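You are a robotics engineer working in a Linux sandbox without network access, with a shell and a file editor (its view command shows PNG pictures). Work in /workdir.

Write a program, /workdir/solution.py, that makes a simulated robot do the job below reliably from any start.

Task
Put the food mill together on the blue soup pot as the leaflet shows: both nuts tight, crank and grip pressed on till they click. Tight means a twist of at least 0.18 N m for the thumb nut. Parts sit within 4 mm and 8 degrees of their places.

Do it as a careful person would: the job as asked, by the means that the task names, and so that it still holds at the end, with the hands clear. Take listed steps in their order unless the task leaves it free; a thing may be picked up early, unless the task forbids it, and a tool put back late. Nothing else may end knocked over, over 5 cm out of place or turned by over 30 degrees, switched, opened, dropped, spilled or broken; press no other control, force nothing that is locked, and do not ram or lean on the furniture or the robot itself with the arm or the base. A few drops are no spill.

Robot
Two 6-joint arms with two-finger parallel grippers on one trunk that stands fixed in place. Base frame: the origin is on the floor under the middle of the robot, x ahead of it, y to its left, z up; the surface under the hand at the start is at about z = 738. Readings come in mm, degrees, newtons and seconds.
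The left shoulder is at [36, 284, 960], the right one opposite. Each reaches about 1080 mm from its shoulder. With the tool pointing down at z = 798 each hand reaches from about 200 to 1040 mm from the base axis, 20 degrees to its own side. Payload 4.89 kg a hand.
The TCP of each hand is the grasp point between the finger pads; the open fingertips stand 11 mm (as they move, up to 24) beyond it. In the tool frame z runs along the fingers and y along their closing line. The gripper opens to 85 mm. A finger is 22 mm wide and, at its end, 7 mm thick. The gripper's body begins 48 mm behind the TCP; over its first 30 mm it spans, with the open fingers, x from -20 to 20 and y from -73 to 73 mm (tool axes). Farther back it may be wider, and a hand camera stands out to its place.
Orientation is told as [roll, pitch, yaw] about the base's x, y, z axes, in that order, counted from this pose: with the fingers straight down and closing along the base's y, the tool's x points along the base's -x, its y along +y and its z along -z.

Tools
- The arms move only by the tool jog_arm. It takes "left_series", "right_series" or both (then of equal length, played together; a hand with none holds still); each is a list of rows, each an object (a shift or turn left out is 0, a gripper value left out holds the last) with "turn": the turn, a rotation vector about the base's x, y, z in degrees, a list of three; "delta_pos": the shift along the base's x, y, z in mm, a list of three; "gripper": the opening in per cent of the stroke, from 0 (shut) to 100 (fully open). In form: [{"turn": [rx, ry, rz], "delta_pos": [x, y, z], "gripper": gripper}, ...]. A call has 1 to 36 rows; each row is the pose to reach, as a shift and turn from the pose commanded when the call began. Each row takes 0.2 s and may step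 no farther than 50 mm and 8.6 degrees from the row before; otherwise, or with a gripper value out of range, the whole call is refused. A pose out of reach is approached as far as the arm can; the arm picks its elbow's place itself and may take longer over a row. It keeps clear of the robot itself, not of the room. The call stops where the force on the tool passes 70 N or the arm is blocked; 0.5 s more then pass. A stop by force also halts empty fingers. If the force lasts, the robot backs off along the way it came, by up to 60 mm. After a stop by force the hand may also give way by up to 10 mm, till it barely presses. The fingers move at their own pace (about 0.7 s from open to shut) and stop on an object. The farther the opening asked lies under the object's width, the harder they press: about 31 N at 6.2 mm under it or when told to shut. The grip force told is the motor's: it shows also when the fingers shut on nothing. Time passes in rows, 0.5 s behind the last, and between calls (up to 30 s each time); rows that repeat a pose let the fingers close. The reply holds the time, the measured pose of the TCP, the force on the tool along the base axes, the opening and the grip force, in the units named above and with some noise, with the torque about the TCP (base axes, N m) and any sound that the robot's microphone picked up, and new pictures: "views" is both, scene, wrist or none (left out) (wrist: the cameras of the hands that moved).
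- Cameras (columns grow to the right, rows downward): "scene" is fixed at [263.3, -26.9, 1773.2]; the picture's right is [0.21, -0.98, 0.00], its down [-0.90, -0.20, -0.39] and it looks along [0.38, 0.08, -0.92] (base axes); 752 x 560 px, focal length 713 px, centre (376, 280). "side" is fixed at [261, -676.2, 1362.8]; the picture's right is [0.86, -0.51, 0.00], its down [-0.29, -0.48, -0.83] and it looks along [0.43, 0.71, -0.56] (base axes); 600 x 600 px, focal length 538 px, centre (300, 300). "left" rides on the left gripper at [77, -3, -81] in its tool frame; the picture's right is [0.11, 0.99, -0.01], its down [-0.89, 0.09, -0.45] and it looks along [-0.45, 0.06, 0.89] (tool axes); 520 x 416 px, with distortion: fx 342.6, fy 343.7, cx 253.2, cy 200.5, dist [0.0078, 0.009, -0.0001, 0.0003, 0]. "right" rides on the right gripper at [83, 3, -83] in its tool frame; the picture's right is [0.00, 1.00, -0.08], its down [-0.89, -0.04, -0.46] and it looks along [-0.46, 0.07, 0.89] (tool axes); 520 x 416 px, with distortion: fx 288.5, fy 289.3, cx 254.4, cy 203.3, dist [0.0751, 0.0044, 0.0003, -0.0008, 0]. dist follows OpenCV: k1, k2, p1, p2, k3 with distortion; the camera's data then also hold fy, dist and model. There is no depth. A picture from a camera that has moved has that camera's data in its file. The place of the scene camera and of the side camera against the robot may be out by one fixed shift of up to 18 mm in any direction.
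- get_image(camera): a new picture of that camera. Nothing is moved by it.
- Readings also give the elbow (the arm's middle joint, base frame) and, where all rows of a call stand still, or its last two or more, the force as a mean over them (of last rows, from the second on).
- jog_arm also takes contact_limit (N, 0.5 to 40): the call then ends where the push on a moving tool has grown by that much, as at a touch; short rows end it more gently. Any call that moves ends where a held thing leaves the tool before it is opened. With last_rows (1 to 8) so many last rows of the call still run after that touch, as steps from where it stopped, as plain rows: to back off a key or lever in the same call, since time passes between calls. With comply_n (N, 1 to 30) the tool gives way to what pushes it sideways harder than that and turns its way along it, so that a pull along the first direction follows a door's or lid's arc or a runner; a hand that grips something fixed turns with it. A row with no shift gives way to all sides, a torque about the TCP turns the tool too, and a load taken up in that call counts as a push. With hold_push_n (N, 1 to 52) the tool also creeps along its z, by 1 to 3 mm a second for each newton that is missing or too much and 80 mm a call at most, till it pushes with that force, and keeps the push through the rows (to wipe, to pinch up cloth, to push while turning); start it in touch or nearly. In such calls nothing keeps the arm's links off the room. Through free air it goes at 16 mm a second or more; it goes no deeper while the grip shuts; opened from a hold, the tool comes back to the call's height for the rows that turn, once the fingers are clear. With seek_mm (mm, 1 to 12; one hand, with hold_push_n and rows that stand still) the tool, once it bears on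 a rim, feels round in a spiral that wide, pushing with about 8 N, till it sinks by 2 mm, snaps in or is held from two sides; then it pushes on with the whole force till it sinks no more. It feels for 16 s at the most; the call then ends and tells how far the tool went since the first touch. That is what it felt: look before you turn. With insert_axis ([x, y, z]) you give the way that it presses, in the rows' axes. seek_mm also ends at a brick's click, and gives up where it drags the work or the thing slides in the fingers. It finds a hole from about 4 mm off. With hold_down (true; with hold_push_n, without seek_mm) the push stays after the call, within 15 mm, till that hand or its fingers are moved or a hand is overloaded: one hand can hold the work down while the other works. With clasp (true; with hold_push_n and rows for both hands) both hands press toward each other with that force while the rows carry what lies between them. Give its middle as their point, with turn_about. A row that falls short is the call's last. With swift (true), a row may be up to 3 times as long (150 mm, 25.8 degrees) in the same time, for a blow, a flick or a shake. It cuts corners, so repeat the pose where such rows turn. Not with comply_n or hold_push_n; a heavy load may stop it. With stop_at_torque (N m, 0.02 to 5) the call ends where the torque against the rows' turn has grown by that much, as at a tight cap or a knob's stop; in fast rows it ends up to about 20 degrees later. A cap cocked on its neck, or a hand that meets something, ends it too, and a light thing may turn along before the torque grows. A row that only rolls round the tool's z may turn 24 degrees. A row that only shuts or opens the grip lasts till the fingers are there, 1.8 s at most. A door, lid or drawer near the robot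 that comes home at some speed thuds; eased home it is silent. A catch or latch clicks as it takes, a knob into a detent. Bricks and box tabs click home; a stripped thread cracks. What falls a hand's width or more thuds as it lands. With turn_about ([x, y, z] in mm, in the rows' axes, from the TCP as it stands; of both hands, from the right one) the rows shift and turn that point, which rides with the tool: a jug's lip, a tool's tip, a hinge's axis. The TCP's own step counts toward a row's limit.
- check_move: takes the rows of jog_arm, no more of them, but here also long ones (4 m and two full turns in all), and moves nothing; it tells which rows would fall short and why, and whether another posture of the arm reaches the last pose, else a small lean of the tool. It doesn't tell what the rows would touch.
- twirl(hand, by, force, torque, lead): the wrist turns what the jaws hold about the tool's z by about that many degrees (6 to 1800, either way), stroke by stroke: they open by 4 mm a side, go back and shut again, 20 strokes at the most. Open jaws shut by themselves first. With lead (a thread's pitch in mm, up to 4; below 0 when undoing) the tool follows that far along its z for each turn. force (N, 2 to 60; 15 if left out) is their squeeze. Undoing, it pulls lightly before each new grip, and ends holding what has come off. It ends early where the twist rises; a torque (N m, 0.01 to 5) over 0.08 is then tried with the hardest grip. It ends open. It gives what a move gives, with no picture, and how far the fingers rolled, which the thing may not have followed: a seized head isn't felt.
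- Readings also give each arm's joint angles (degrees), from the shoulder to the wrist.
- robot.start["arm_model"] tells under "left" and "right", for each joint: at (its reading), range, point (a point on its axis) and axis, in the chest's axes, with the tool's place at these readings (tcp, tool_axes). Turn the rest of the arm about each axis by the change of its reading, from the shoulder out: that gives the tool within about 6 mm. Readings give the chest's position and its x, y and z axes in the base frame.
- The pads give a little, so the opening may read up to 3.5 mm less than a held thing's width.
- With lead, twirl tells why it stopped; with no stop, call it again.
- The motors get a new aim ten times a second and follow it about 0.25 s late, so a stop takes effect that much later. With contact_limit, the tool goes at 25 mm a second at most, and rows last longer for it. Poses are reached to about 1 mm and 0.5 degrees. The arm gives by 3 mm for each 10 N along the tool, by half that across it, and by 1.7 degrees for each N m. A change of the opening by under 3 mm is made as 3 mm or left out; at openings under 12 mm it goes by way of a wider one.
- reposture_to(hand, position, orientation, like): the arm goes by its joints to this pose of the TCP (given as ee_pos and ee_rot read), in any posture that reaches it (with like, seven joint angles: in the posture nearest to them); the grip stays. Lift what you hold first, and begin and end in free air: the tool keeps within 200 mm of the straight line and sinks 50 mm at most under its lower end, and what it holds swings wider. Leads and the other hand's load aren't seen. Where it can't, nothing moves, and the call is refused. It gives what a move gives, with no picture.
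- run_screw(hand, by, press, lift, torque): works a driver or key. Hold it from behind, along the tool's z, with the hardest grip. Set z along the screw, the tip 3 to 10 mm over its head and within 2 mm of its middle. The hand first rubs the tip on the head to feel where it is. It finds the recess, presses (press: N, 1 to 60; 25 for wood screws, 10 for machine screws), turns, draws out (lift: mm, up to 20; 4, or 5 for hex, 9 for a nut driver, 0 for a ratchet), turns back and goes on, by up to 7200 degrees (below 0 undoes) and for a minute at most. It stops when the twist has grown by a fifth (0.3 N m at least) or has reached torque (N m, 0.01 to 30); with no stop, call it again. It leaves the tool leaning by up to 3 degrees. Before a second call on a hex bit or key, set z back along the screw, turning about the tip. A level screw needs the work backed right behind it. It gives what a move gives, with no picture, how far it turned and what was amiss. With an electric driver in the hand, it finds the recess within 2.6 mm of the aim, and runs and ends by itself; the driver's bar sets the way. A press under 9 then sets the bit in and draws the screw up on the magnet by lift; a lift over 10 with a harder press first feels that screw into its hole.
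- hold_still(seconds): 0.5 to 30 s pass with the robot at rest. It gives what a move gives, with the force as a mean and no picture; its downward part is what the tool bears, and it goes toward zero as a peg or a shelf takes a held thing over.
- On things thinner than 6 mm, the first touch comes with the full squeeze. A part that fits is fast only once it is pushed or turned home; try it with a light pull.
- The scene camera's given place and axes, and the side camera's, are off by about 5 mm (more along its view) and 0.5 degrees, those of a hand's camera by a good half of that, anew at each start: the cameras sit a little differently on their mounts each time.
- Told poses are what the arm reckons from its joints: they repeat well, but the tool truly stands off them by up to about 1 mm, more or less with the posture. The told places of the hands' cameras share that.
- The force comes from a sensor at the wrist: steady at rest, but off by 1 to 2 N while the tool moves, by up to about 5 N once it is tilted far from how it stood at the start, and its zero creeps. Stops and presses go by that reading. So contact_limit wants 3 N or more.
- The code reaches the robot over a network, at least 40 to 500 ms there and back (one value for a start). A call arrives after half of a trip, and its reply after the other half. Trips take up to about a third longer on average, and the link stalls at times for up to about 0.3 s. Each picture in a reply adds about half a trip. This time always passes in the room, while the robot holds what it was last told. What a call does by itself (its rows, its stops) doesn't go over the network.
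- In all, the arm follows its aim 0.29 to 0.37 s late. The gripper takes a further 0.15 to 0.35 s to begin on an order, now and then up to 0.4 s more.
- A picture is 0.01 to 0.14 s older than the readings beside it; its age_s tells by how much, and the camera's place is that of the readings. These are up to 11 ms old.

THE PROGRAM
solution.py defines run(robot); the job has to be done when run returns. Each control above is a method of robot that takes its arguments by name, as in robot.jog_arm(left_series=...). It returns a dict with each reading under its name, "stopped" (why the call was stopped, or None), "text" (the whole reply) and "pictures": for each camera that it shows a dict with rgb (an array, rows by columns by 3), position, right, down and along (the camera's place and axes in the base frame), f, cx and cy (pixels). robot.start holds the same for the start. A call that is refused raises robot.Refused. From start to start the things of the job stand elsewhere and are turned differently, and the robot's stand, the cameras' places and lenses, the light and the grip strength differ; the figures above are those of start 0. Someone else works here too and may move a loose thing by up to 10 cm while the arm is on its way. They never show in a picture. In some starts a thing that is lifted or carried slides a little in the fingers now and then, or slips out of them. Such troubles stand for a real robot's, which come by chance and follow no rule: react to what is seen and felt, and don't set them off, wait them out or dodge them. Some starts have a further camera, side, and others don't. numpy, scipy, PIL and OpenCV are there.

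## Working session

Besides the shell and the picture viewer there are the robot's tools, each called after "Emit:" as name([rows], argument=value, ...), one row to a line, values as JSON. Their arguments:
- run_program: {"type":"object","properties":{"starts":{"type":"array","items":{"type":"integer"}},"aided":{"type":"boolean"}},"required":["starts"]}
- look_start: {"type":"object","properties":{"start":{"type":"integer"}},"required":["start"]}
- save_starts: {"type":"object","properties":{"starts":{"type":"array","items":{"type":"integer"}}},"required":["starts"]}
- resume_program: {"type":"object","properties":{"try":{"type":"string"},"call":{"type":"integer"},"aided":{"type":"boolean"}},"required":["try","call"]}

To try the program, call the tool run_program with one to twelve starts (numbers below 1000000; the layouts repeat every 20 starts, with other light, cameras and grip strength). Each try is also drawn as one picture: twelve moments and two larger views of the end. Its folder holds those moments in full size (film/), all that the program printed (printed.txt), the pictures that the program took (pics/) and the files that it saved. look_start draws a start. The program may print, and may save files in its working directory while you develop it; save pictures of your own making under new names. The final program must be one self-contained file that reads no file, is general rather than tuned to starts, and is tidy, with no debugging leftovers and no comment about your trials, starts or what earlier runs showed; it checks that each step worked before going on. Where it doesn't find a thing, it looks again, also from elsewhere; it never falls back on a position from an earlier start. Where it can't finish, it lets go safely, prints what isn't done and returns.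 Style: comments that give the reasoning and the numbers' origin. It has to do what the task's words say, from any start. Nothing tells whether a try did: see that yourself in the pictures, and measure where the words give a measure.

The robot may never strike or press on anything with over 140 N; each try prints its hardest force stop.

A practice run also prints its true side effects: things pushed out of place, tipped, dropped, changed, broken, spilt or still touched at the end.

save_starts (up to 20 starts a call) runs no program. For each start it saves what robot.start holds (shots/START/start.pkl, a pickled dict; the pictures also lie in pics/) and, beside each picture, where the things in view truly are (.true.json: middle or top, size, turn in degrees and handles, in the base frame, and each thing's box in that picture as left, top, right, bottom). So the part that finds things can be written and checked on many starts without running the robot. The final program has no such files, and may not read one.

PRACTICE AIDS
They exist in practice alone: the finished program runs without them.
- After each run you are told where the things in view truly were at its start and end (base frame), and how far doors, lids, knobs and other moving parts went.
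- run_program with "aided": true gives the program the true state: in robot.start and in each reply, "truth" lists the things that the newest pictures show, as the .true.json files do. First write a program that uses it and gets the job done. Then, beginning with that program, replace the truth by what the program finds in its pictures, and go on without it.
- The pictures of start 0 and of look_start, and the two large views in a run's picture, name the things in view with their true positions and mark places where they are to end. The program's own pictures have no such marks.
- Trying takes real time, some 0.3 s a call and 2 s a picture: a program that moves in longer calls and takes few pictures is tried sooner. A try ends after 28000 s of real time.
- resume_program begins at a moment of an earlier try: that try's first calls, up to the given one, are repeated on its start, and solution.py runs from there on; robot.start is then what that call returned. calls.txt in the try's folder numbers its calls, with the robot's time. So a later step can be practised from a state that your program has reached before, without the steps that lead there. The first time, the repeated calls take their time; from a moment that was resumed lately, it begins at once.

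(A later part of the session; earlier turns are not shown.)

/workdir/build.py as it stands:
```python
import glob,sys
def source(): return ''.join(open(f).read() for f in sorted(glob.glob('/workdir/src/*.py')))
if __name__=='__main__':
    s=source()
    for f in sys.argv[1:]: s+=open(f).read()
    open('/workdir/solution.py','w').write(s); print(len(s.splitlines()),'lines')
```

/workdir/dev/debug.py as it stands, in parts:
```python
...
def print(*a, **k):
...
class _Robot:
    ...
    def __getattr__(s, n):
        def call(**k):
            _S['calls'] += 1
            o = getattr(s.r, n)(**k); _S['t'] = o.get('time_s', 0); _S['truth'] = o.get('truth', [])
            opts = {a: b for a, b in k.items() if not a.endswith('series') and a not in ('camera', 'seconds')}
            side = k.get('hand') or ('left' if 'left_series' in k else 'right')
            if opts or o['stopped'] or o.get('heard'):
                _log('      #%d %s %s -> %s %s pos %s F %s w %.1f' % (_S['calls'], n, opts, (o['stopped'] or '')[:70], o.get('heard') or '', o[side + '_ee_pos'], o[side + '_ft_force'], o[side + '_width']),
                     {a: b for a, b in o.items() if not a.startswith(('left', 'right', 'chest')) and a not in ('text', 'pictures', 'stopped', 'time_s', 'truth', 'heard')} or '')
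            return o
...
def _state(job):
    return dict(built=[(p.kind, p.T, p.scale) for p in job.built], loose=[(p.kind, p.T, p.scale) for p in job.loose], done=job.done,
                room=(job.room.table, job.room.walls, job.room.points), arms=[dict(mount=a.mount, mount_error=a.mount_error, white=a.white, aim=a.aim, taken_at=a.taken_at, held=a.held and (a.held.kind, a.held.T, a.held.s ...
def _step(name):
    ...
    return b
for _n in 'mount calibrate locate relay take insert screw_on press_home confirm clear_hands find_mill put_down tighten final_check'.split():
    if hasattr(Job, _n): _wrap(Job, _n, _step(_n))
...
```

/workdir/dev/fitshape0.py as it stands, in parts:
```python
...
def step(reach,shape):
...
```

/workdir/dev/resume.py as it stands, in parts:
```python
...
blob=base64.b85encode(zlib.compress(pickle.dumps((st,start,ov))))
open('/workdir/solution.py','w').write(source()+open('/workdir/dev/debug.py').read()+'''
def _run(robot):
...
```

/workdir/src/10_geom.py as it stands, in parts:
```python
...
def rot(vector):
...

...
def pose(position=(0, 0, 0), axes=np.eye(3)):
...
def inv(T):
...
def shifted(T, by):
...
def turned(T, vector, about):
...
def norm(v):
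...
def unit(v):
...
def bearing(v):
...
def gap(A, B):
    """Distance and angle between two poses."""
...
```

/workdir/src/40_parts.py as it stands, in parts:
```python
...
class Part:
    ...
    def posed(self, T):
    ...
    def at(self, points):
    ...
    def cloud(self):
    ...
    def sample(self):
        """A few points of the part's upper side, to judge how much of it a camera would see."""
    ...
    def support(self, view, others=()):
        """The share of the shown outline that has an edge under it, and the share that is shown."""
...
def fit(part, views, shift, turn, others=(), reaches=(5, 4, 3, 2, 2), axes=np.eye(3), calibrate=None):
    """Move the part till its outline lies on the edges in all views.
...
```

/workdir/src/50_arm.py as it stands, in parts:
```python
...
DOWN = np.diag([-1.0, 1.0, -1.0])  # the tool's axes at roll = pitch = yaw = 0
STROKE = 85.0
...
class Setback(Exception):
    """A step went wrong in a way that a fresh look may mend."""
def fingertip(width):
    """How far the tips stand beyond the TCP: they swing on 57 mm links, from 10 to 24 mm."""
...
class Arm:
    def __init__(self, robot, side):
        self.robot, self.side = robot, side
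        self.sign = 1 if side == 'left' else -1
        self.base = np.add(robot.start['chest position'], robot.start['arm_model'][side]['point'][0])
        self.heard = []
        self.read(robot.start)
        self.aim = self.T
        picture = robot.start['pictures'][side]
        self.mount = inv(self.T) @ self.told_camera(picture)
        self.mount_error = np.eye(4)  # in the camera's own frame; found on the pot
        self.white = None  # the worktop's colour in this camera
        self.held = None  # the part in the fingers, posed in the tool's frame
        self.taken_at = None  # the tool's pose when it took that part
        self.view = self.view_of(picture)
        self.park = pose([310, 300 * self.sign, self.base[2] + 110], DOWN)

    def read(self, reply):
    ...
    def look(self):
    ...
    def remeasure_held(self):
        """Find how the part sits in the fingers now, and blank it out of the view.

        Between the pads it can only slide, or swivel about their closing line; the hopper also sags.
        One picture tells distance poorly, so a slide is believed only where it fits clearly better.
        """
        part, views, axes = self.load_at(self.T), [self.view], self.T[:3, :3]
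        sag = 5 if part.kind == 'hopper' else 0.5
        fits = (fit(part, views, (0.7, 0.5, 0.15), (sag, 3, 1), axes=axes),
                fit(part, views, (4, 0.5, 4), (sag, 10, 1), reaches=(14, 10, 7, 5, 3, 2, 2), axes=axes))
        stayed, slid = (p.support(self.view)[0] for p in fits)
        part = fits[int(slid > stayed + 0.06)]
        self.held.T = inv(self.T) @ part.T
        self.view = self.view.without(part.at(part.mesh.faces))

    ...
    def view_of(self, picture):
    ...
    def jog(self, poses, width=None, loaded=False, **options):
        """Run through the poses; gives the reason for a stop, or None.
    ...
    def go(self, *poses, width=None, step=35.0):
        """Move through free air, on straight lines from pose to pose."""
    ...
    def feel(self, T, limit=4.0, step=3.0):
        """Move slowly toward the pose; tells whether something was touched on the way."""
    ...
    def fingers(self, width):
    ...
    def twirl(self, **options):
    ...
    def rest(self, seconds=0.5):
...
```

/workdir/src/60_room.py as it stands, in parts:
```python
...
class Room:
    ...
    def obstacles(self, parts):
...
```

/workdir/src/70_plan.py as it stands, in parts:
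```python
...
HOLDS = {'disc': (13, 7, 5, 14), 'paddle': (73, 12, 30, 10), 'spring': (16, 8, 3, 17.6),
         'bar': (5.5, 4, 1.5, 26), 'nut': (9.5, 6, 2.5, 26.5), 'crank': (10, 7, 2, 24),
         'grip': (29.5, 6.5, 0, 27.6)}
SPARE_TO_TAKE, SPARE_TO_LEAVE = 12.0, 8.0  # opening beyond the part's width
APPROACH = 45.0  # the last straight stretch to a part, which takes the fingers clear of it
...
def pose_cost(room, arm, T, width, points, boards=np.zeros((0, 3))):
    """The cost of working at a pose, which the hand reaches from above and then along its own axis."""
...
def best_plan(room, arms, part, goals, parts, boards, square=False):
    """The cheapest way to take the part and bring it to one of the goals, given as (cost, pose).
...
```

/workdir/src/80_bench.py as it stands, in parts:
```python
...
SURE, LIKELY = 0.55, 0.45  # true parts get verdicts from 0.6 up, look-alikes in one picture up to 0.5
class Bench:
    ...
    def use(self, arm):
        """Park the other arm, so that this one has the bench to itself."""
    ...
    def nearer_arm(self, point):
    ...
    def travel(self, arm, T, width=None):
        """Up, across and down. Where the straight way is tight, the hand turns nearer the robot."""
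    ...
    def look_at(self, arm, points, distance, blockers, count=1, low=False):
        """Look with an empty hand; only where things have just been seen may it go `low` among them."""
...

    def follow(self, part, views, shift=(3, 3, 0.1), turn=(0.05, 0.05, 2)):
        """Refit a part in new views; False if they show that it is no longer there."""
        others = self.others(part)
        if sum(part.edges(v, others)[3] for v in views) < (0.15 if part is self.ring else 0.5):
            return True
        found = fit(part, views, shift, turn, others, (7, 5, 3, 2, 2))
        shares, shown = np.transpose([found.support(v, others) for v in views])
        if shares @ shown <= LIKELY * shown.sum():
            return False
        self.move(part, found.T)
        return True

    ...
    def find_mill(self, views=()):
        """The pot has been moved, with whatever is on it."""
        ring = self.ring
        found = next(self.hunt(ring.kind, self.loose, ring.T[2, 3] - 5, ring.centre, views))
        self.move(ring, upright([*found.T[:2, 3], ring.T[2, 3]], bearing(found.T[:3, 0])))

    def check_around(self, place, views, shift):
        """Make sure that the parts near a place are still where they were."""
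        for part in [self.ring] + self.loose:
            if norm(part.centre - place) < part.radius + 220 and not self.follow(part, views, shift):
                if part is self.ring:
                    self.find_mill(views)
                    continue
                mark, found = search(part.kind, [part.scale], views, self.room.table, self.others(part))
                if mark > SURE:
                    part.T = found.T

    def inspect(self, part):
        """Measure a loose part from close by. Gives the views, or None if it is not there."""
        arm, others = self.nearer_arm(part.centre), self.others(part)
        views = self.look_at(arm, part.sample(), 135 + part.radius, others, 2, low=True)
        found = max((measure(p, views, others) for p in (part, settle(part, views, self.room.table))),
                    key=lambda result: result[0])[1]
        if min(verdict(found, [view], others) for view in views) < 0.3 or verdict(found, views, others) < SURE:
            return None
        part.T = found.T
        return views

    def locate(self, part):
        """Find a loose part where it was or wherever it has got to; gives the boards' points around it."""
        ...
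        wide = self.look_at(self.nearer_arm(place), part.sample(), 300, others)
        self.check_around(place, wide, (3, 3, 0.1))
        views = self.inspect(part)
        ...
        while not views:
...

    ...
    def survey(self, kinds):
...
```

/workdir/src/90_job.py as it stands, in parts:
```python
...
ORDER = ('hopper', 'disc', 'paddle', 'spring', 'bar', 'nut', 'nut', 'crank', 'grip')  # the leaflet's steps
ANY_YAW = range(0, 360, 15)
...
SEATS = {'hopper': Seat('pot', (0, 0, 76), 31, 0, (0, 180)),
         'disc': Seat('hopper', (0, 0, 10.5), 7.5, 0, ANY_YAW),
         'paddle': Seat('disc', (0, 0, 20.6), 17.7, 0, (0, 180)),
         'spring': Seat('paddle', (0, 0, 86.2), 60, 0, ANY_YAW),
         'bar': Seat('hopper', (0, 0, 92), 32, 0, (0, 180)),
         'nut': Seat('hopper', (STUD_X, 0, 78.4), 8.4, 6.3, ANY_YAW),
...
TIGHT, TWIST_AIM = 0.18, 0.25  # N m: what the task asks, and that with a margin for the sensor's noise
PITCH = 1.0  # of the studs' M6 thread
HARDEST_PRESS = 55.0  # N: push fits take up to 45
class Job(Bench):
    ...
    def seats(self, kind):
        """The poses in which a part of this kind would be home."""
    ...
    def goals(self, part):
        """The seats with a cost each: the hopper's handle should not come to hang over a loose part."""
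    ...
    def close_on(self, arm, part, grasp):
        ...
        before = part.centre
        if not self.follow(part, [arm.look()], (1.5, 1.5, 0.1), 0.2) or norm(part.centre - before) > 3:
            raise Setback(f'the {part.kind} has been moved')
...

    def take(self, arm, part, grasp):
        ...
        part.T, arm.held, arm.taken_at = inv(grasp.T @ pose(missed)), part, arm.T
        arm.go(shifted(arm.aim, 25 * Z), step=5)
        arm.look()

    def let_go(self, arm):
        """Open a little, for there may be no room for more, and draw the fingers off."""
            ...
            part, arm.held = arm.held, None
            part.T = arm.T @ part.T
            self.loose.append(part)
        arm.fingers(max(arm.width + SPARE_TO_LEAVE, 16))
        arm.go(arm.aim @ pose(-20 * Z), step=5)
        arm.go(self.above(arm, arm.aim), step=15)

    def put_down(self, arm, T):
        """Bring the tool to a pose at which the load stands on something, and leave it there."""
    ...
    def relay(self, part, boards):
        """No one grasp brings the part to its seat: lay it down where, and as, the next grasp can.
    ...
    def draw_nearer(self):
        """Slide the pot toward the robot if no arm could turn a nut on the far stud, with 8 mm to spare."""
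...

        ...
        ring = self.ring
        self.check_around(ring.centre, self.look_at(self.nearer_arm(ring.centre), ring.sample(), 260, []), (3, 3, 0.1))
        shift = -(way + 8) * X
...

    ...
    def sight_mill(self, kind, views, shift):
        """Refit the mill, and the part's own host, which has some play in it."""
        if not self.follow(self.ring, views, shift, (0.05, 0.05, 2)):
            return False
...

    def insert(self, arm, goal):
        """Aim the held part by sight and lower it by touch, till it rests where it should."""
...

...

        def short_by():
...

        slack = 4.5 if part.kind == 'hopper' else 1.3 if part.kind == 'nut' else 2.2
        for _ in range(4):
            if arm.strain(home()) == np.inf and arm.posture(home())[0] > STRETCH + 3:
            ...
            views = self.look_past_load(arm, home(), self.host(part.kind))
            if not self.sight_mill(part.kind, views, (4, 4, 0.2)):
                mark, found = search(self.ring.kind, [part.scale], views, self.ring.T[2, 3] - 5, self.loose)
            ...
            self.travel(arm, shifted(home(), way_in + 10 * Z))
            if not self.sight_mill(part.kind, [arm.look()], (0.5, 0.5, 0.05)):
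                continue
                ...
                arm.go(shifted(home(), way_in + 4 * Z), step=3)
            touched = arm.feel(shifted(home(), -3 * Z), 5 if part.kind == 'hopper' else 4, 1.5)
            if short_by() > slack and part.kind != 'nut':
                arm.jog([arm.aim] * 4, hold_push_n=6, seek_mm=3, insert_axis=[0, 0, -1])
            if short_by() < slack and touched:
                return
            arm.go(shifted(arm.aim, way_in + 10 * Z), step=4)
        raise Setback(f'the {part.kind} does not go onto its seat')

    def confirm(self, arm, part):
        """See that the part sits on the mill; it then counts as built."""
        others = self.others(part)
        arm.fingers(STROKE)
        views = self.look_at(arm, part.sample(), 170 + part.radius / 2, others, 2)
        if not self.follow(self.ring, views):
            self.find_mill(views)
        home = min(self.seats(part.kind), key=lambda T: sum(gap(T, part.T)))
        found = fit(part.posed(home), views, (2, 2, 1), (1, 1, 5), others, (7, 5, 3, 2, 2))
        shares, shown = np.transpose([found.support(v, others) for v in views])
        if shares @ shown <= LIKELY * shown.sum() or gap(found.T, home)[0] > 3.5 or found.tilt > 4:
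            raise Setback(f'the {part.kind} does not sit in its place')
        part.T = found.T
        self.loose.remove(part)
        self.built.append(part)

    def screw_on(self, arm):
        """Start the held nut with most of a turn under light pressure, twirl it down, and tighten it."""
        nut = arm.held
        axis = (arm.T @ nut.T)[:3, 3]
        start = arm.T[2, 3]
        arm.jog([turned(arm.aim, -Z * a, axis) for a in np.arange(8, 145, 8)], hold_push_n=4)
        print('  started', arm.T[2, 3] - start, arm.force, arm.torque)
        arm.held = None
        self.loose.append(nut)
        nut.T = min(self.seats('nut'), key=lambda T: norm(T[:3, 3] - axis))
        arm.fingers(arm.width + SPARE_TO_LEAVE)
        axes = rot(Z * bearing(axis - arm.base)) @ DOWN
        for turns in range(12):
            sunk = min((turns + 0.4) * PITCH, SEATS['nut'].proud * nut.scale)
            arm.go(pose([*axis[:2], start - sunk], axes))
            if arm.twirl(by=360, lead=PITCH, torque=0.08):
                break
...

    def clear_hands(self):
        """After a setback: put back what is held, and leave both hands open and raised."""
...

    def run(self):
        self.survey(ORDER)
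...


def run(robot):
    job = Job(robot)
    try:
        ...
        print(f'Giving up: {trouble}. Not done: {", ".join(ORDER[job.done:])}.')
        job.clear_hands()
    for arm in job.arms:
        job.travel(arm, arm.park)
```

```bash
cd /workdir
python3 - <<'E'
import re
def sub(f,a,b,n=1):
    s=open(f).read(); assert a in s,(f,a); open(f,'w').write(s.replace(a,b) if n==0 else s.replace(a,b,n))
f='src/50_arm.py'
sub(f,"""        part = fits[int(slid > stayed + 0.06)]
""","""        aside = norm(np.cross(fits[1].centre - part.centre, unit(part.centre - self.view.eye)))
        part = fits[int(slid > stayed + 0.06 and (aside > 1.5 or gap(part.T, fits[1].T)[1] > 5))]
""")
f='src/80_bench.py'
sub(f,"def follow(self, part, views, shift=(3, 3, 0.1), turn=(0.05, 0.05, 2)):","def follow(self, part, views, shift=(3, 3, 0), turn=(0, 0, 2)):")
sub(f,"def check_around(self, place, views, shift):","def check_around(self, place, views):")
sub(f,"not self.follow(part, views, shift):","not self.follow(part, views, turn=(0, 0, 0.2)):")
sub(f,"self.check_around(place, wide, (3, 3, 0.1))","self.check_around(place, wide)")
f='src/90_job.py'
sub(f,"ring.sample(), 260, []), (3, 3, 0.1))","ring.sample(), 260, []))")
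sub(f,"(1.5, 1.5, 0.1), 0.2)","(1.5, 1.5, 0), 0.2)")
sub(f,"if not self.follow(self.ring, views, shift, (0.05, 0.05, 2)):","if not self.follow(self.ring, views, shift, (0, 0, 0.2 if kind == 'hopper' else 2)):  # it hides the pot's handles")
sub(f,"(4, 4, 0.2)","(4, 4, 0)"); sub(f,"(0.5, 0.5, 0.05)","(0.5, 0.5, 0)")
s=open(f).read()
a=s.index("            touched = arm.feel(shifted(home(), -3 * Z)"); b=s.index("    def clear_hands")
s=s[:a]+'''            touched = arm.feel(shifted(home(), -3 * Z), 5 if part.kind == 'hopper' else 4, 1.5)
            if short_by() > slack or (part.kind == 'nut' and attempt % 2):
                arm.jog([arm.aim] * 4, hold_push_n=6, seek_mm=3, insert_axis=[0, 0, -1])
            print('    short by %.1f' % short_by(), touched)
            if short_by() < slack and (part.kind != 'nut' or self.start_thread(arm)):
                return
            arm.go(shifted(arm.aim, way_in + 10 * Z), step=4)
        raise Setback(f'the {part.kind} does not go onto its seat')

    def start_thread(self, arm):
        """Give the held nut part of a turn under light pressure; a light pull tells whether it has caught."""
        axis = (arm.T @ arm.held.T)[:3, 3]
        arm.jog([turned(arm.aim, -Z * a, axis) for a in np.arange(8, 145, 8)], hold_push_n=4)
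        for _ in range(5):
            arm.jog([shifted(arm.aim, Z)] * 3, loaded=True)
            print('    pull %.1f z %.1f' % (arm.bears - arm.force[2], arm.T[2, 3]))
            if arm.bears - arm.force[2] > 1.2:
                arm.jog([shifted(arm.aim, -0.7 * Z)], loaded=True)
                return True
        return False

    def confirm(self, arm, part):
        """See that the part sits on the mill; it then counts as built."""
        others = self.others(part)
        arm.fingers(STROKE)
        views = self.look_at(arm, part.sample(), 170 + part.radius / 2, others, 2)
        if not self.follow(self.ring, views):
            self.find_mill(views)
        home = min(self.seats(part.kind), key=lambda T: sum(gap(T, part.T)))
        there = shifted(home, Z * SEATS[part.kind].proud * part.scale)
        found = fit(part.posed(there), views, (2, 2, 1), (1, 1, 5), others, (7, 5, 3, 2, 2))
        shares, shown = np.transpose([found.support(v, others) for v in views])
        print('    confirm', shares.round(2).tolist(), shown, found.T[:3, 3] - there[:3, 3])
        if shares @ shown <= LIKELY * shown.sum() or gap(found.T, there)[0] > 3.5 or found.tilt > 5:
            raise Setback(f'the {part.kind} does not sit in its place')
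        part.T = shifted(found.T, Z * (home - found.T)[2, 3])  # the stack tells heights better than pictures do
        self.loose.remove(part)
        self.built.append(part)

    def place(self, kind):
        part = next(p for p in self.loose[::-1] if p.kind == kind)
        if kind in ('hopper', 'nut'):
            self.draw_nearer()
        for _ in range(4):
            boards = self.locate(part)
            plan = best_plan(self.room, self.arms, part, self.goals(part), self.parts, boards, kind == 'nut')
            if plan:
                break
            plan, spot = self.relay(part, boards)
            self.take(plan.arm, part, plan.grasp)
            self.put_down(plan.arm, spot @ inv(part.T))
            plan.arm.fingers(STROKE)
        else:
            raise Setback(f'the {kind} cannot be brought upright')
        self.take(plan.arm, part, plan.grasp)
        for arm in self.arms:
            arm.heard.clear()
        self.insert(plan.arm, plan.goal)
        self.let_go(plan.arm)
        self.confirm(plan.arm, part)

    # ---- making it fast

    def reach_for(self, part, poses, width):
        """The best arm and pose for working on a part of the mill; the hand ends above it, having seen it there."""
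        points = self.room.obstacles(self.others(part))
        cost, arm, T = min(((pose_cost(self.room, arm, T, width, points), arm, T) for arm in self.arms for T in poses),
                           key=lambda option: option[0])
        if cost == np.inf:
            raise Setback(f'no hand can get at the {part.kind}')
        hold = inv(part.T) @ T
        self.travel(self.use(arm), shifted(T, APPROACH * Z), STROKE / 2)
        if not self.follow(self.ring, [arm.look()], (0.5, 0.5, 0), (0, 0, 0.2)):
            raise Setback('the pot has been moved')
        arm.fingers(width)
        return arm, part.T @ hold

    def tighten(self, nut):
        """Twirl a started nut down and tighten it.

        The pads close across the bar: so they keep the hopper from turning along on the pot.
        """
        height, depth, _, width = np.multiply(HOLDS['nut'], nut.scale)
        axis, yaw = nut.T[:3, 3] + Z * (height + fingertip(width) - depth), bearing(self.ring.T[:3, 0])
        arm, T = self.reach_for(nut, [pose(axis, rot(Z * (yaw + turn)) @ DOWN) for turn in (10, 190)],
                                width + SPARE_TO_TAKE)
        for turns in range(12):
            arm.go(shifted(T, Z * max(SEATS['nut'].proud * nut.scale - (turns + 0.4) * PITCH, 0)), step=8)
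            if arm.twirl(by=360, lead=PITCH, torque=0.08):
                break
        else:
            raise Setback('the nut does not run down')
        arm.go(T)
        arm.rest()
        zero, twist = arm.torque[2], 0.0
        arm.fingers(0)
        for _ in range(20):
            arm.jog([turned(arm.aim, -Z * a, T[:3, 3]) for a in (1.5, 3)], loaded=True)
            twist = max(twist, arm.torque[2] - zero)
            print('%.2f' % (arm.torque[2] - zero), end=' ')
            if twist > TWIST_AIM:
                break
        print('turns', turns)
        self.let_go(arm)
        if twist < TIGHT:
            raise Setback('the nut is not tight')

    def press_home(self, part):
        """Press on top of the part with shut fingers till it clicks. The arm gives 3 mm to 10 N."""
        if any('snap' in arm.heard for arm in self.arms):
            return
        top = part.at([0, 0, 19.6 if part.kind == 'crank' else 40.2]) + Z * fingertip(0)
        arm, T = self.reach_for(part, [pose(top, rot(Z * yaw) @ DOWN) for yaw in ANY_YAW], 0)
        arm.go(shifted(T, 8 * Z))
        arm.rest()
        zero = arm.force[2]
        arm.feel(shifted(T, -4 * Z), 4, 1.5)
        for _ in range(20):
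            if 'snap' in arm.heard or arm.force[2] - zero > HARDEST_PRESS:
                break
            arm.jog([shifted(arm.aim, -2 * Z)] * 3, loaded=True)
            print('%.0f' % (arm.force[2] - zero), end=' ')
        print(arm.heard)
        arm.go(shifted(T, 20 * Z), step=6)
        if 'snap' not in arm.heard:
            raise Setback(f'the {part.kind} did not click')

'''+s[b:]
a=s.index("    def run(self):"); b=s.index("def run(robot)")
s=s[:a]+'''    def persist(self, step, subject):
        for attempts_left in range(4, -1, -1):
            try:
                step(subject)
                return
            except Setback as setback:
                if not attempts_left:
                    raise
                print(f'Trying again: {setback}.')
            finally:
                self.clear_hands()
            self.check_mill()

    def run(self):
        self.survey(ORDER)
        for kind in ORDER:
            self.persist(self.place, kind)
            if SEATS[kind].proud:
                self.persist(self.tighten if kind == 'nut' else self.press_home, self.built[-1])
            self.done += 1
            print(f'The {kind} is on.')


'''+s[b:]
s=s.replace("""        slack = 4.5 if part.kind == 'hopper' else 1.3 if part.kind == 'nut' else 2.2
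        for _ in range(4):""","""        slack = 4.5 if part.kind == 'hopper' else 3.2
        for attempt in range(4):""")
s=s.replace("""        ring = self.ring
        self.check_around(ring.centre, self.look_at(self.nearer_arm(ring.centre), ring.sample(), 260, []))
        shift = -(way + 8) * X""","""        self.check_mill()
        ring, shift = self.ring, -(way + 8) * X""")
s=s.replace("""        arm.go(shifted(arm.aim, 25 * Z), step=5)
        arm.look()""","""        arm.go(shifted(arm.aim, 25 * Z), step=5)
        arm.rest()
        arm.bears = arm.force[2]
        arm.look()""")
s=s.replace("""            part.T = arm.T @ part.T
            self.loose.append(part)
""","""            part.T = arm.T @ part.T
            if arm.width < 1.5:  # it has fallen
                part.T = shifted(part.T, Z * (self.room.table - part.cloud[:, 2].min()))
            self.loose.append(part)
""")
s=s.replace("""        job.clear_hands()
    for arm""","""    for arm""")
open(f,'w').write(s)
sub('src/80_bench.py',"    def inspect(self, part):",'''    def check_mill(self):
        ring = self.ring
        self.check_around(ring.centre, self.look_at(self.nearer_arm(ring.centre), ring.sample(), 260, []))

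    def inspect(self, part):''')
sub('src/50_arm.py',"        self.view = self.view_of(picture)\n","        self.bears = 0.0  # the upward force read with that part hanging free\n        self.view = self.view_of(picture)\n")
sub('dev/debug.py',"'mount calibrate","'place square_up check_mill draw_nearer calibrate")
sub('dev/debug.py',"taken_at=a.taken_at,","taken_at=a.taken_at, bears=a.bears,")
sub('dev/debug.py',"'truth', 'heard')} or '')","'truth', 'heard', 'note', 'how')} or '')")
E
grep -n "twirl" runs/011_start9/log.txt | sed -n '1p;7p' | cut -c1-900; python3 build.py dev/debug.py
```

```text
139:      #225 twirl {'hand': 'right', 'by': 360, 'lead': 1.0, 'torque': 0.08} ->   pos [585.5, -28.9, 886.3] F [-0.4, 0.9, -0.1] w 40.7 {'fingers rolled': 360.0, 'strokes': 4}
145:      #237 twirl {'hand': 'right', 'by': 360, 'lead': 1.0, 'torque': 0.08} -> the twist at the wrist rose to the torque asked for  pos [584.3, -28.2, 882.7] F [-0.2, 0.6, 0.4] w 39.6 {'fingers rolled': 182.0, 'strokes': 4}
1734 lines
```

Emit:
run_program(starts=[0,1,2,3,4,5,6,7,8,10,11,12], aided=true)

```text
start 0: the program ran to its end; ended at 1268 s after 461 calls; force stops 0; side effects: none; picture: runs/014_start0/film.png
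truly, at the start (base frame, mm): blue soup pot middle [696.0, 70.0, 773.0], turned -76.0 degrees; mill hopper middle [782.0, 299.0, 784.0], turned -59.0 degrees; sieve disc middle [761.0, -155.0, 758.0], turned 48.0 degrees; mill paddle middle [817.0, -295.0, 788.0], turned -127.0 degrees; mill spring middle [604.0, 324.0, 761.0], turned 63.0 degrees; bridge bar middle [648.0, -174.0, 753.0], turned 99.0 degrees; thumb nut middle [681.0, -345.0, 747.0], turned 98.0 degrees; thumb nut middle [726.0, -263.0, 755.0], turned -77.0 degrees; mill crank middle [549.0, -176.0, 760.0], turned 7.0 degrees; red crank grip middle [662.0, 420.0, 761.0], turned 169.0 degrees; beech board middle [737.0, 300.0, 743.0], turned -103.0 degrees; cherry board middle [688.0, -208.0, 743.0], turned -94.0 degrees; food mill leaflet middle [974.0, 5.0, 861.0], turned -94.0 degrees
truly, at the end (base frame, mm): blue soup pot middle [696.0, 72.0, 773.0], turned -75.0 degrees; mill hopper middle [665.0, 67.0, 817.0], turned -80.0 degrees; sieve disc middle [695.0, 73.0, 793.0], turned 71.0 degrees; mill paddle middle [695.0, 74.0, 826.0], turned -78.0 degrees; mill spring middle [695.0, 74.0, 823.0], turned 55.0 degrees; bridge bar middle [695.0, 73.0, 841.0], turned 100.0 degrees; thumb nut middle [708.0, -12.0, 852.0], turned -93.0 degrees; thumb nut middle [680.0, 156.0, 852.0], turned -3.0 degrees; mill crank middle [699.0, 49.0, 866.0], turned -79.0 degrees; red crank grip middle [704.0, 23.0, 882.0], turned 156.0 degrees
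SUM done 9 calls 461 pics 116 cpu 70

start 1: the program ran to its end; ended at 135 s after 56 calls; force stops 0; side effects: none; picture: runs/014_start1/film.png
truly, at the start (base frame, mm): blue soup pot middle [805.0, 35.0, 786.0], turned -153.0 degrees; mill hopper middle [863.0, 388.0, 796.0], turned 110.0 degrees; sieve disc middle [947.0, -153.0, 767.0], turned 151.0 degrees; mill paddle middle [1054.0, -338.0, 791.0], turned 44.0 degrees; mill spring middle [713.0, 381.0, 771.0], turned -103.0 degrees; bridge bar middle [835.0, -324.0, 762.0], turned 91.0 degrees; thumb nut middle [917.0, -385.0, 755.0], turned -150.0 degrees; thumb nut middle [757.0, -377.0, 755.0], turned 70.0 degrees; mill crank middle [797.0, -169.0, 769.0], turned -42.0 degrees; red crank grip middle [783.0, 229.0, 770.0], turned -23.0 degrees; cherry board middle [878.0, -210.0, 752.0], turned -91.0 degrees; beech board middle [857.0, 274.0, 752.0], turned -81.0 degrees
truly, at the end (base frame, mm): blue soup pot middle [805.0, 35.0, 786.0], turned -153.0 degrees; mill hopper middle [863.0, 388.0, 796.0], turned 110.0 degrees; sieve disc middle [947.0, -153.0, 767.0], turned 151.0 degrees; mill paddle middle [1054.0, -338.0, 791.0], turned 44.0 degrees; mill spring middle [713.0, 381.0, 771.0], turned -103.0 degrees; bridge bar middle [835.0, -324.0, 762.0], turned 91.0 degrees; thumb nut middle [917.0, -385.0, 755.0], turned -150.0 degrees; thumb nut middle [757.0, -377.0, 755.0], turned 70.0 degrees; mill crank middle [797.0, -169.0, 769.0], turned -42.0 degrees; red crank grip middle [783.0, 229.0, 770.0], turned -23.0 degrees
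Giving up: there is no room to look. Not done: hopper, disc, paddle, spring, bar, nut, nut, crank, grip.
SUM done 0 calls 56 pics 25 cpu 47

start 2: the program ran to its end; ended at 1146 s after 540 calls; force stops 0; side effects: none; picture: runs/014_start2/film.png
truly, at the start (base frame, mm): blue soup pot middle [687.0, 89.0, 788.0], turned -167.0 degrees; mill hopper middle [673.0, 458.0, 799.0], turned 35.0 degrees; sieve disc middle [711.0, -64.0, 769.0], turned -137.0 degrees; mill paddle middle [792.0, -234.0, 803.0], turned -176.0 degrees; mill spring middle [505.0, 342.0, 773.0], turned 115.0 degrees; bridge bar middle [614.0, -150.0, 764.0], turned -83.0 degrees; thumb nut middle [517.0, -84.0, 766.0], turned 41.0 degrees; thumb nut middle [497.0, -136.0, 766.0], turned 98.0 degrees; mill crank middle [529.0, -326.0, 762.0], turned 155.0 degrees; red crank grip middle [762.0, 281.0, 772.0], turned 164.0 degrees; beech board middle [637.0, 366.0, 754.0], turned -81.0 degrees; cherry board middle [644.0, -143.0, 754.0], turned -86.0 degrees; food mill leaflet middle [921.0, 96.0, 873.0], turned -89.0 degrees
truly, at the end (base frame, mm): blue soup pot middle [687.0, 89.0, 788.0], turned -167.0 degrees; mill hopper middle [687.0, 122.0, 837.0], turned 177.0 degrees; sieve disc middle [685.0, 88.0, 810.0], turned 143.0 degrees; mill paddle middle [685.0, 87.0, 847.0], turned -172.0 degrees; mill spring middle [684.0, 87.0, 844.0], turned 85.0 degrees; bridge bar middle [684.0, 87.0, 864.0], turned -161.0 degrees; thumb nut middle [574.0, -166.0, 766.0], turned 45.0 degrees; thumb nut middle [496.0, -137.0, 766.0], turned 90.0 degrees; mill crank middle [529.0, -326.0, 762.0], turned 155.0 degrees; red crank grip middle [762.0, 281.0, 772.0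], turned 164.0 degrees
Trying again: stopped in row 6 (right hand): the held thing left the tool; the commanded pose is now the measured one.
Trying again: stopped in row 3 (right hand): the held thing left the tool; the commanded pose is now the measured one.
Trying again: the nut does not go onto its seat.
Trying again: the nut does not go onto its seat.
Trying again: the nut does not go onto its seat.
Trying again: the pot has been moved.
Giving up: no hand can get at the nut. Not done: nut, nut, crank, grip.
SUM done 5 calls 540 pics 150 cpu 109

start 3: the program ran to its end; ended at 519 s after 212 calls; force stops 0; side effects: none; picture: runs/014_start3/film.png
truly, at the start (base frame, mm): blue soup pot middle [791.0, 25.0, 779.0], turned -106.0 degrees; mill hopper middle [837.0, 358.0, 789.0], turned 163.0 degrees; sieve disc middle [834.0, -174.0, 762.0], turned 15.0 degrees; mill paddle middle [896.0, -372.0, 789.0], turned -117.0 degrees; mill spring middle [652.0, 374.0, 765.0], turned 70.0 degrees; bridge bar middle [718.0, -241.0, 757.0], turned -81.0 degrees; thumb nut middle [657.0, -379.0, 750.0], turned 79.0 degrees; thumb nut middle [672.0, -337.0, 760.0], turned -153.0 degrees; mill crank middle [631.0, -187.0, 764.0], turned -60.0 degrees; red crank grip middle [630.0, 239.0, 765.0], turned -152.0 degrees; cherry board middle [748.0, -220.0, 748.0], turned -88.0 degrees; beech board middle [772.0, 303.0, 748.0], turned -102.0 degrees
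truly, at the end (base frame, mm): blue soup pot middle [791.0, 25.0, 779.0], turned -106.0 degrees; mill hopper middle [820.0, 16.0, 824.0], turned 75.0 degrees; sieve disc middle [834.0, -174.0, 762.0], turned 15.0 degrees; mill paddle middle [896.0, -372.0, 789.0], turned -117.0 degrees; mill spring middle [652.0, 374.0, 765.0], turned 70.0 degrees; bridge bar middle [718.0, -241.0, 757.0], turned -81.0 degrees; thumb nut middle [657.0, -379.0, 750.0], turned 79.0 degrees; thumb nut middle [672.0, -337.0, 760.0], turned -153.0 degrees; mill crank middle [631.0, -187.0, 764.0], turned -60.0 degrees; red crank grip middle [630.0, 239.0, 765.0], turned -152.0 degrees
Trying again: no hand can get at the disc.
Trying again: no hand can get at the disc.
Trying again: no hand can get at the disc.
Trying again: no hand can get at the disc.
Giving up: no hand can get at the disc. Not done: disc, paddle, spring, bar, nut, nut, crank, grip.
SUM done 1 calls 212 pics 82 cpu 101

start 4: the program ran to its end; ended at 1229 s after 471 calls; force stops 0; side effects: none; picture: runs/014_start4/film.png
truly, at the start (base frame, mm): blue soup pot middle [638.0, -14.0, 769.0], turned -143.0 degrees; mill hopper middle [683.0, -286.0, 780.0], turned 11.0 degrees; sieve disc middle [787.0, 289.0, 753.0], turned 75.0 degrees; mill paddle middle [778.0, 123.0, 784.0], turned 2.0 degrees; mill spring middle [575.0, -315.0, 756.0], turned -39.0 degrees; bridge bar middle [712.0, 252.0, 748.0], turned 92.0 degrees; thumb nut middle [648.0, 229.0, 750.0], turned 61.0 degrees; thumb nut middle [520.0, -295.0, 740.0], turned 153.0 degrees; mill crank middle [647.0, 297.0, 755.0], turned 50.0 degrees; red crank grip middle [544.0, 172.0, 745.0], turned 126.0 degrees; beech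 board middle [688.0, -335.0, 738.0], turned -85.0 degrees; cherry board middle [719.0, 232.0, 738.0], turned -90.0 degrees; food mill leaflet middle [969.0, -50.0, 864.0], turned -92.0 degrees
truly, at the end (base frame, mm): blue soup pot middle [639.0, -16.0, 769.0], turned -146.0 degrees; mill hopper middle [656.0, -38.0, 813.0], turned 35.0 degrees; sieve disc middle [638.0, -13.0, 789.0], turned 43.0 degrees; mill paddle middle [638.0, -13.0, 823.0], turned 32.0 degrees; mill spring middle [637.0, -13.0, 820.0], turned -32.0 degrees; bridge bar middle [639.0, -13.0, 838.0], turned -145.0 degrees; thumb nut middle [710.0, 37.0, 850.0], turned -72.0 degrees; thumb nut middle [567.0, -64.0, 850.0], turned 11.0 degrees; mill crank middle [659.0, 2.0, 864.0], turned 36.0 degrees; red crank grip middle [681.0, 19.0, 880.0], turned 142.0 degrees
SUM done 9 calls 471 pics 119 cpu 71

start 5: the program ran to its end; ended at 1299 s after 512 calls; force stops 0; side effects: none; picture: runs/014_start5/film.png
truly, at the start (base frame, mm): blue soup pot middle [547.0, 139.0, 770.0], turned -99.0 degrees; mill hopper middle [605.0, 430.0, 780.0], turned -109.0 degrees; sieve disc middle [666.0, -22.0, 753.0], turned -53.0 degrees; mill paddle middle [749.0, -174.0, 784.0], turned -33.0 degrees; mill spring middle [469.0, 314.0, 756.0], turned -26.0 degrees; bridge bar middle [502.0, -265.0, 746.0], turned -87.0 degrees; thumb nut middle [492.0, -37.0, 750.0], turned 4.0 degrees; thumb nut middle [548.0, -269.0, 740.0], turned 94.0 degrees; mill crank middle [633.0, -283.0, 745.0], turned -177.0 degrees; red crank grip middle [479.0, 365.0, 755.0], turned -81.0 degrees; cherry board middle [618.0, -110.0, 738.0], turned -81.0 degrees; beech board middle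 [593.0, 385.0, 738.0], turned -88.0 degrees; food mill leaflet middle [897.0, 125.0, 857.0], turned -88.0 degrees
truly, at the end (base frame, mm): blue soup pot middle [547.0, 139.0, 770.0], turned -99.0 degrees; mill hopper middle [519.0, 148.0, 816.0], turned -105.0 degrees; sieve disc middle [549.0, 141.0, 791.0], turned -45.0 degrees; mill paddle middle [550.0, 141.0, 825.0], turned 77.0 degrees; mill spring middle [549.0, 142.0, 822.0], turned -96.0 degrees; bridge bar middle [549.0, 140.0, 841.0], turned 75.0 degrees; thumb nut middle [572.0, 227.0, 853.0], turned -51.0 degrees; thumb nut middle [526.0, 54.0, 853.0], turned -39.0 degrees; mill crank middle [544.0, 115.0, 868.0], turned -104.0 degrees; red crank grip middle [537.0, 88.0, 885.0], turned -11.0 degrees; beech board middle [593.0, 385.0, 738.0], turned -88.0 degrees
Trying again: the pot has been moved.
Trying again: the pot has been moved.
Trying again: the pot has been moved.
Trying again: the pot has been moved.
Giving up: the grip did not click. Not done: grip.
SUM done 8 calls 512 pics 124 cpu 81

start 6: the program ran to its end; ended at 1237 s after 466 calls; force stops 0; side effects: none; picture: runs/014_start6/film.png
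truly, at the start (base frame, mm): blue soup pot middle [612.0, 69.0, 770.0], turned -178.0 degrees; mill hopper middle [794.0, -165.0, 782.0], turned 177.0 degrees; sieve disc middle [808.0, 378.0, 754.0], turned -106.0 degrees; mill paddle middle [595.0, 491.0, 786.0], turned 106.0 degrees; mill spring middle [594.0, -148.0, 757.0], turned 174.0 degrees; bridge bar middle [709.0, 478.0, 748.0], turned -129.0 degrees; thumb nut middle [694.0, 347.0, 751.0], turned 39.0 degrees; thumb nut middle [686.0, -331.0, 751.0], turned -3.0 degrees; mill crank middle [611.0, -272.0, 756.0], turned 15.0 degrees; red crank grip middle [513.0, 355.0, 746.0], turned -65.0 degrees; cherry board middle [693.0, 374.0, 738.0], turned 89.0 degrees; beech board middle [718.0, -228.0, 738.0], turned -103.0 degrees; food mill leaflet middle [976.0, 148.0, 856.0], turned -84.0 degrees
truly, at the end (base frame, mm): blue soup pot middle [612.0, 69.0, 770.0], turned -178.0 degrees; mill hopper middle [614.0, 102.0, 817.0], turned -179.0 degrees; sieve disc middle [615.0, 71.0, 792.0], turned -136.0 degrees; mill paddle middle [615.0, 70.0, 827.0], turned 0.0 degrees; mill spring middle [614.0, 71.0, 824.0], turned -164.0 degrees; bridge bar middle [614.0, 70.0, 843.0], turned -179.0 degrees; thumb nut middle [706.0, 72.0, 855.0], turned -20.0 degrees; thumb nut middle [523.0, 69.0, 855.0], turned -60.0 degrees; mill crank middle [588.0, 69.0, 870.0], turned -178.0 degrees; red crank grip middle [559.0, 68.0, 886.0], turned -170.0 degrees
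Trying again: the crank has been moved.
SUM done 9 calls 466 pics 121 cpu 73

start 7: the program ran to its end; ended at 1421 s after 561 calls; force stops 0; side effects: none; picture: runs/014_start7/film.png
truly, at the start (base frame, mm): blue soup pot middle [699.0, 32.0, 781.0], turned -17.0 degrees; mill hopper middle [777.0, 315.0, 792.0], turned -83.0 degrees; sieve disc middle [783.0, -225.0, 763.0], turned 87.0 degrees; mill paddle middle [787.0, -378.0, 796.0], turned -45.0 degrees; mill spring middle [659.0, 409.0, 766.0], turned 118.0 degrees; bridge bar middle [686.0, -248.0, 757.0], turned -54.0 degrees; thumb nut middle [568.0, -202.0, 760.0], turned -4.0 degrees; thumb nut middle [544.0, -391.0, 750.0], turned -118.0 degrees; mill crank middle [604.0, -324.0, 765.0], turned -168.0 degrees; red crank grip middle [633.0, 274.0, 766.0], turned 162.0 degrees; beech board middle [758.0, 291.0, 747.0], turned -95.0 degrees; cherry board middle [706.0, -264.0, 747.0], turned -96.0 degrees
truly, at the end (base frame, mm): blue soup pot middle [693.0, -11.0, 781.0], turned -3.0 degrees; mill hopper middle [685.0, 18.0, 828.0], turned -165.0 degrees; sieve disc middle [693.0, -14.0, 802.0], turned 140.0 degrees; mill paddle middle [694.0, -13.0, 838.0], turned 159.0 degrees; mill spring middle [694.0, -14.0, 835.0], turned -148.0 degrees; bridge bar middle [694.0, -14.0, 855.0], turned 15.0 degrees; thumb nut middle [783.0, 11.0, 867.0], turned -77.0 degrees; thumb nut middle [603.0, -38.0, 867.0], turned -144.0 degrees; mill crank middle [719.0, -25.0, 882.0], turned -24.0 degrees; red crank grip middle [835.0, -1101.0, 758.0], turned 55.0 degrees
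Trying again: stopped in row 5 (right hand): the held thing left the tool; the commanded pose is now the measured one.
Trying again: the pot has been moved.
Trying again: the pot has been moved.
Trying again: the pot has been moved.
Trying again: stopped in row 32 (right hand): the held thing left the tool; the commanded pose is now the measured one.
Giving up: there is no room to look. Not done: grip.
SUM done 8 calls 561 pics 151 cpu 123

start 8: the program ran to its end; ended at 1161 s after 458 calls; force stops 0; side effects: none; picture: runs/014_start8/film.png
truly, at the start (base frame, mm): blue soup pot middle [724.0, -82.0, 769.0], turned -105.0 degrees; mill hopper middle [785.0, 194.0, 780.0], turned -66.0 degrees; sieve disc middle [807.0, -285.0, 753.0], turned -150.0 degrees; mill paddle middle [808.0, -464.0, 783.0], turned -136.0 degrees; mill spring middle [587.0, 178.0, 756.0], turned 64.0 degrees; bridge bar middle [670.0, -343.0, 747.0], turned -28.0 degrees; thumb nut middle [624.0, -403.0, 750.0], turned 42.0 degrees; thumb nut middle [558.0, -420.0, 750.0], turned 40.0 degrees; mill crank middle [703.0, -482.0, 745.0], turned -12.0 degrees; red crank grip middle [621.0, 211.0, 755.0], turned 100.0 degrees; cherry board middle [706.0, -327.0, 738.0], turned -99.0 degrees; beech board middle [746.0, 211.0, 738.0], turned -107.0 degrees
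truly, at the end (base frame, mm): blue soup pot middle [724.0, -81.0, 769.0], turned -105.0 degrees; mill hopper middle [695.0, -69.0, 814.0], turned -109.0 degrees; sieve disc middle [724.0, -78.0, 790.0], turned -140.0 degrees; mill paddle middle [724.0, -78.0, 823.0], turned -105.0 degrees; mill spring middle [724.0, -78.0, 820.0], turned 31.0 degrees; bridge bar middle [724.0, -79.0, 838.0], turned 71.0 degrees; thumb nut middle [751.0, 4.0, 850.0], turned -52.0 degrees; thumb nut middle [695.0, -161.0, 850.0], turned -69.0 degrees; mill crank middle [717.0, -103.0, 864.0], turned -106.0 degrees; red crank grip middle [709.0, -130.0, 880.0], turned 5.0 degrees
SUM done 9 calls 458 pics 116 cpu 73

start 10: the program ran to its end; ended at 984 s after 417 calls; force stops 1, the hardest at 126 N; side effects: mill nut0 is still touched; picture: runs/014_start10/film.png
truly, at the start (base frame, mm): blue soup pot middle [790.0, -69.0, 783.0], turned -162.0 degrees; mill hopper middle [735.0, 175.0, 795.0], turned -54.0 degrees; sieve disc middle [769.0, -220.0, 768.0], turned -146.0 degrees; mill paddle middle [810.0, -360.0, 799.0], turned 93.0 degrees; mill spring middle [619.0, 168.0, 771.0], turned -65.0 degrees; bridge bar middle [668.0, -352.0, 762.0], turned -90.0 degrees; thumb nut middle [742.0, -487.0, 754.0], turned 31.0 degrees; thumb nut middle [539.0, -474.0, 754.0], turned -180.0 degrees; mill crank middle [580.0, -262.0, 770.0], turned 105.0 degrees; red crank grip middle [626.0, 117.0, 770.0], turned -123.0 degrees; cherry board middle [702.0, -299.0, 752.0], turned -85.0 degrees; beech board middle [742.0, 185.0, 752.0], turned -82.0 degrees
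truly, at the end (base frame, mm): blue soup pot middle [708.0, -449.0, 783.0], turned 179.0 degrees; mill hopper middle [711.0, -418.0, 828.0], turned 171.0 degrees; sieve disc middle [705.0, -447.0, 804.0], turned 176.0 degrees; mill paddle middle [705.0, -446.0, 838.0], turned 162.0 degrees; mill spring middle [704.0, -446.0, 835.0], turned -86.0 degrees; bridge bar middle [706.0, -448.0, 853.0], turned -9.0 degrees; thumb nut middle [311.0, -299.0, 1054.0], turned 50.0 degrees; thumb nut middle [619.0, -434.0, 865.0], turned 39.0 degrees; mill crank middle [504.0, -481.0, 770.0], turned 63.0 degrees; red crank grip middle [626.0, 117.0, 770.0], turned -123.0 degrees
Trying again: the nut does not go onto its seat.
Trying again: the pot has been moved.
Giving up: stopped in row 17 (right hand): the force on the tool passed its limit at 126 N (the readings are from after the stop); the commanded pose is now the measured one. Not done: nut, crank, grip.
SUM done 6 calls 417 pics 119 cpu 82

start 11: the program ran to its end; ended at 597 s after 273 calls; force stops 0; side effects: none; picture: runs/014_start11/film.png
truly, at the start (base frame, mm): blue soup pot middle [774.0, 76.0, 776.0], turned 164.0 degrees; mill hopper middle [859.0, 358.0, 787.0], turned -138.0 degrees; sieve disc middle [862.0, -86.0, 758.0], turned -93.0 degrees; mill paddle middle [905.0, -290.0, 791.0], turned -97.0 degrees; mill spring middle [693.0, 333.0, 761.0], turned -119.0 degrees; bridge bar middle [799.0, -208.0, 752.0], turned -160.0 degrees; thumb nut middle [760.0, -311.0, 755.0], turned 49.0 degrees; thumb nut middle [631.0, -249.0, 750.0], turned -92.0 degrees; mill crank middle [658.0, -140.0, 760.0], turned 117.0 degrees; red crank grip middle [676.0, 469.0, 751.0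], turned 172.0 degrees; cherry board middle [775.0, -178.0, 742.0], turned -85.0 degrees; beech board middle [819.0, 348.0, 742.0], turned -110.0 degrees
truly, at the end (base frame, mm): blue soup pot middle [774.0, 76.0, 776.0], turned 164.0 degrees; mill hopper middle [783.0, 107.0, 825.0], turned 164.0 degrees; sieve disc middle [773.0, 77.0, 799.0], turned -77.0 degrees; mill paddle middle [773.0, 77.0, 835.0], turned -18.0 degrees; mill spring middle [772.0, 77.0, 832.0], turned -143.0 degrees; bridge bar middle [773.0, 76.0, 852.0], turned 164.0 degrees; thumb nut middle [760.0, -311.0, 755.0], turned 49.0 degrees; thumb nut middle [631.0, -249.0, 750.0], turned -92.0 degrees; mill crank middle [658.0, -140.0, 760.0], turned 117.0 degrees; red crank grip middle [676.0, 469.0, 751.0], turned 172.0 degrees
Trying again: stopped in row 6 (right hand): the held thing left the tool; the commanded pose is now the measured one.
Giving up: row 1 steps farther than a row can; nothing moved. Not done: nut, nut, crank, grip.
SUM done 5 calls 273 pics 85 cpu 58

start 12: the program ran to its end; ended at 1037 s after 419 calls; force stops 0; side effects: none; picture: runs/014_start12/film.png
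truly, at the start (base frame, mm): blue soup pot middle [728.0, 79.0, 774.0], turned -177.0 degrees; mill hopper middle [675.0, 340.0, 785.0], turned 108.0 degrees; sieve disc middle [728.0, -128.0, 757.0], turned 90.0 degrees; mill paddle middle [608.0, -120.0, 789.0], turned -131.0 degrees; mill spring middle [526.0, 292.0, 760.0], turned 112.0 degrees; bridge bar middle [648.0, -331.0, 751.0], turned 97.0 degrees; thumb nut middle [592.0, -344.0, 744.0], turned -171.0 degrees; thumb nut middle [538.0, -221.0, 754.0], turned 10.0 degrees; mill crank middle [782.0, -236.0, 759.0], turned 160.0 degrees; red crank grip middle [540.0, 357.0, 760.0], turned -108.0 degrees; cherry board middle [648.0, -196.0, 742.0], turned -91.0 degrees; beech board middle [669.0, 328.0, 742.0], turned -92.0 degrees
truly, at the end (base frame, mm): blue soup pot middle [728.0, 79.0, 774.0], turned -176.0 degrees; mill hopper middle [730.0, 112.0, 820.0], turned 179.0 degrees; sieve disc middle [729.0, 80.0, 795.0], turned 102.0 degrees; mill paddle middle [729.0, 79.0, 830.0], turned -179.0 degrees; mill spring middle [729.0, 80.0, 827.0], turned 89.0 degrees; bridge bar middle [729.0, 80.0, 846.0], turned 180.0 degrees; thumb nut middle [639.0, 82.0, 858.0], turned 118.0 degrees; thumb nut middle [821.0, 80.0, 858.0], turned -87.0 degrees; mill crank middle [757.0, -165.0, 759.0], turned 170.0 degrees; red crank grip middle [538.0, 357.0, 760.0], turned -160.0 degrees
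Trying again: stopped in row 8 (right hand): the held thing left the tool; the commanded pose is now the measured one.
Trying again: there is no room to look.
Trying again: there is no room to look.
Trying again: there is no room to look.
Giving up: there is no room to look. Not done: crank, grip.
SUM done 7 calls 419 pics 117 cpu 85
```

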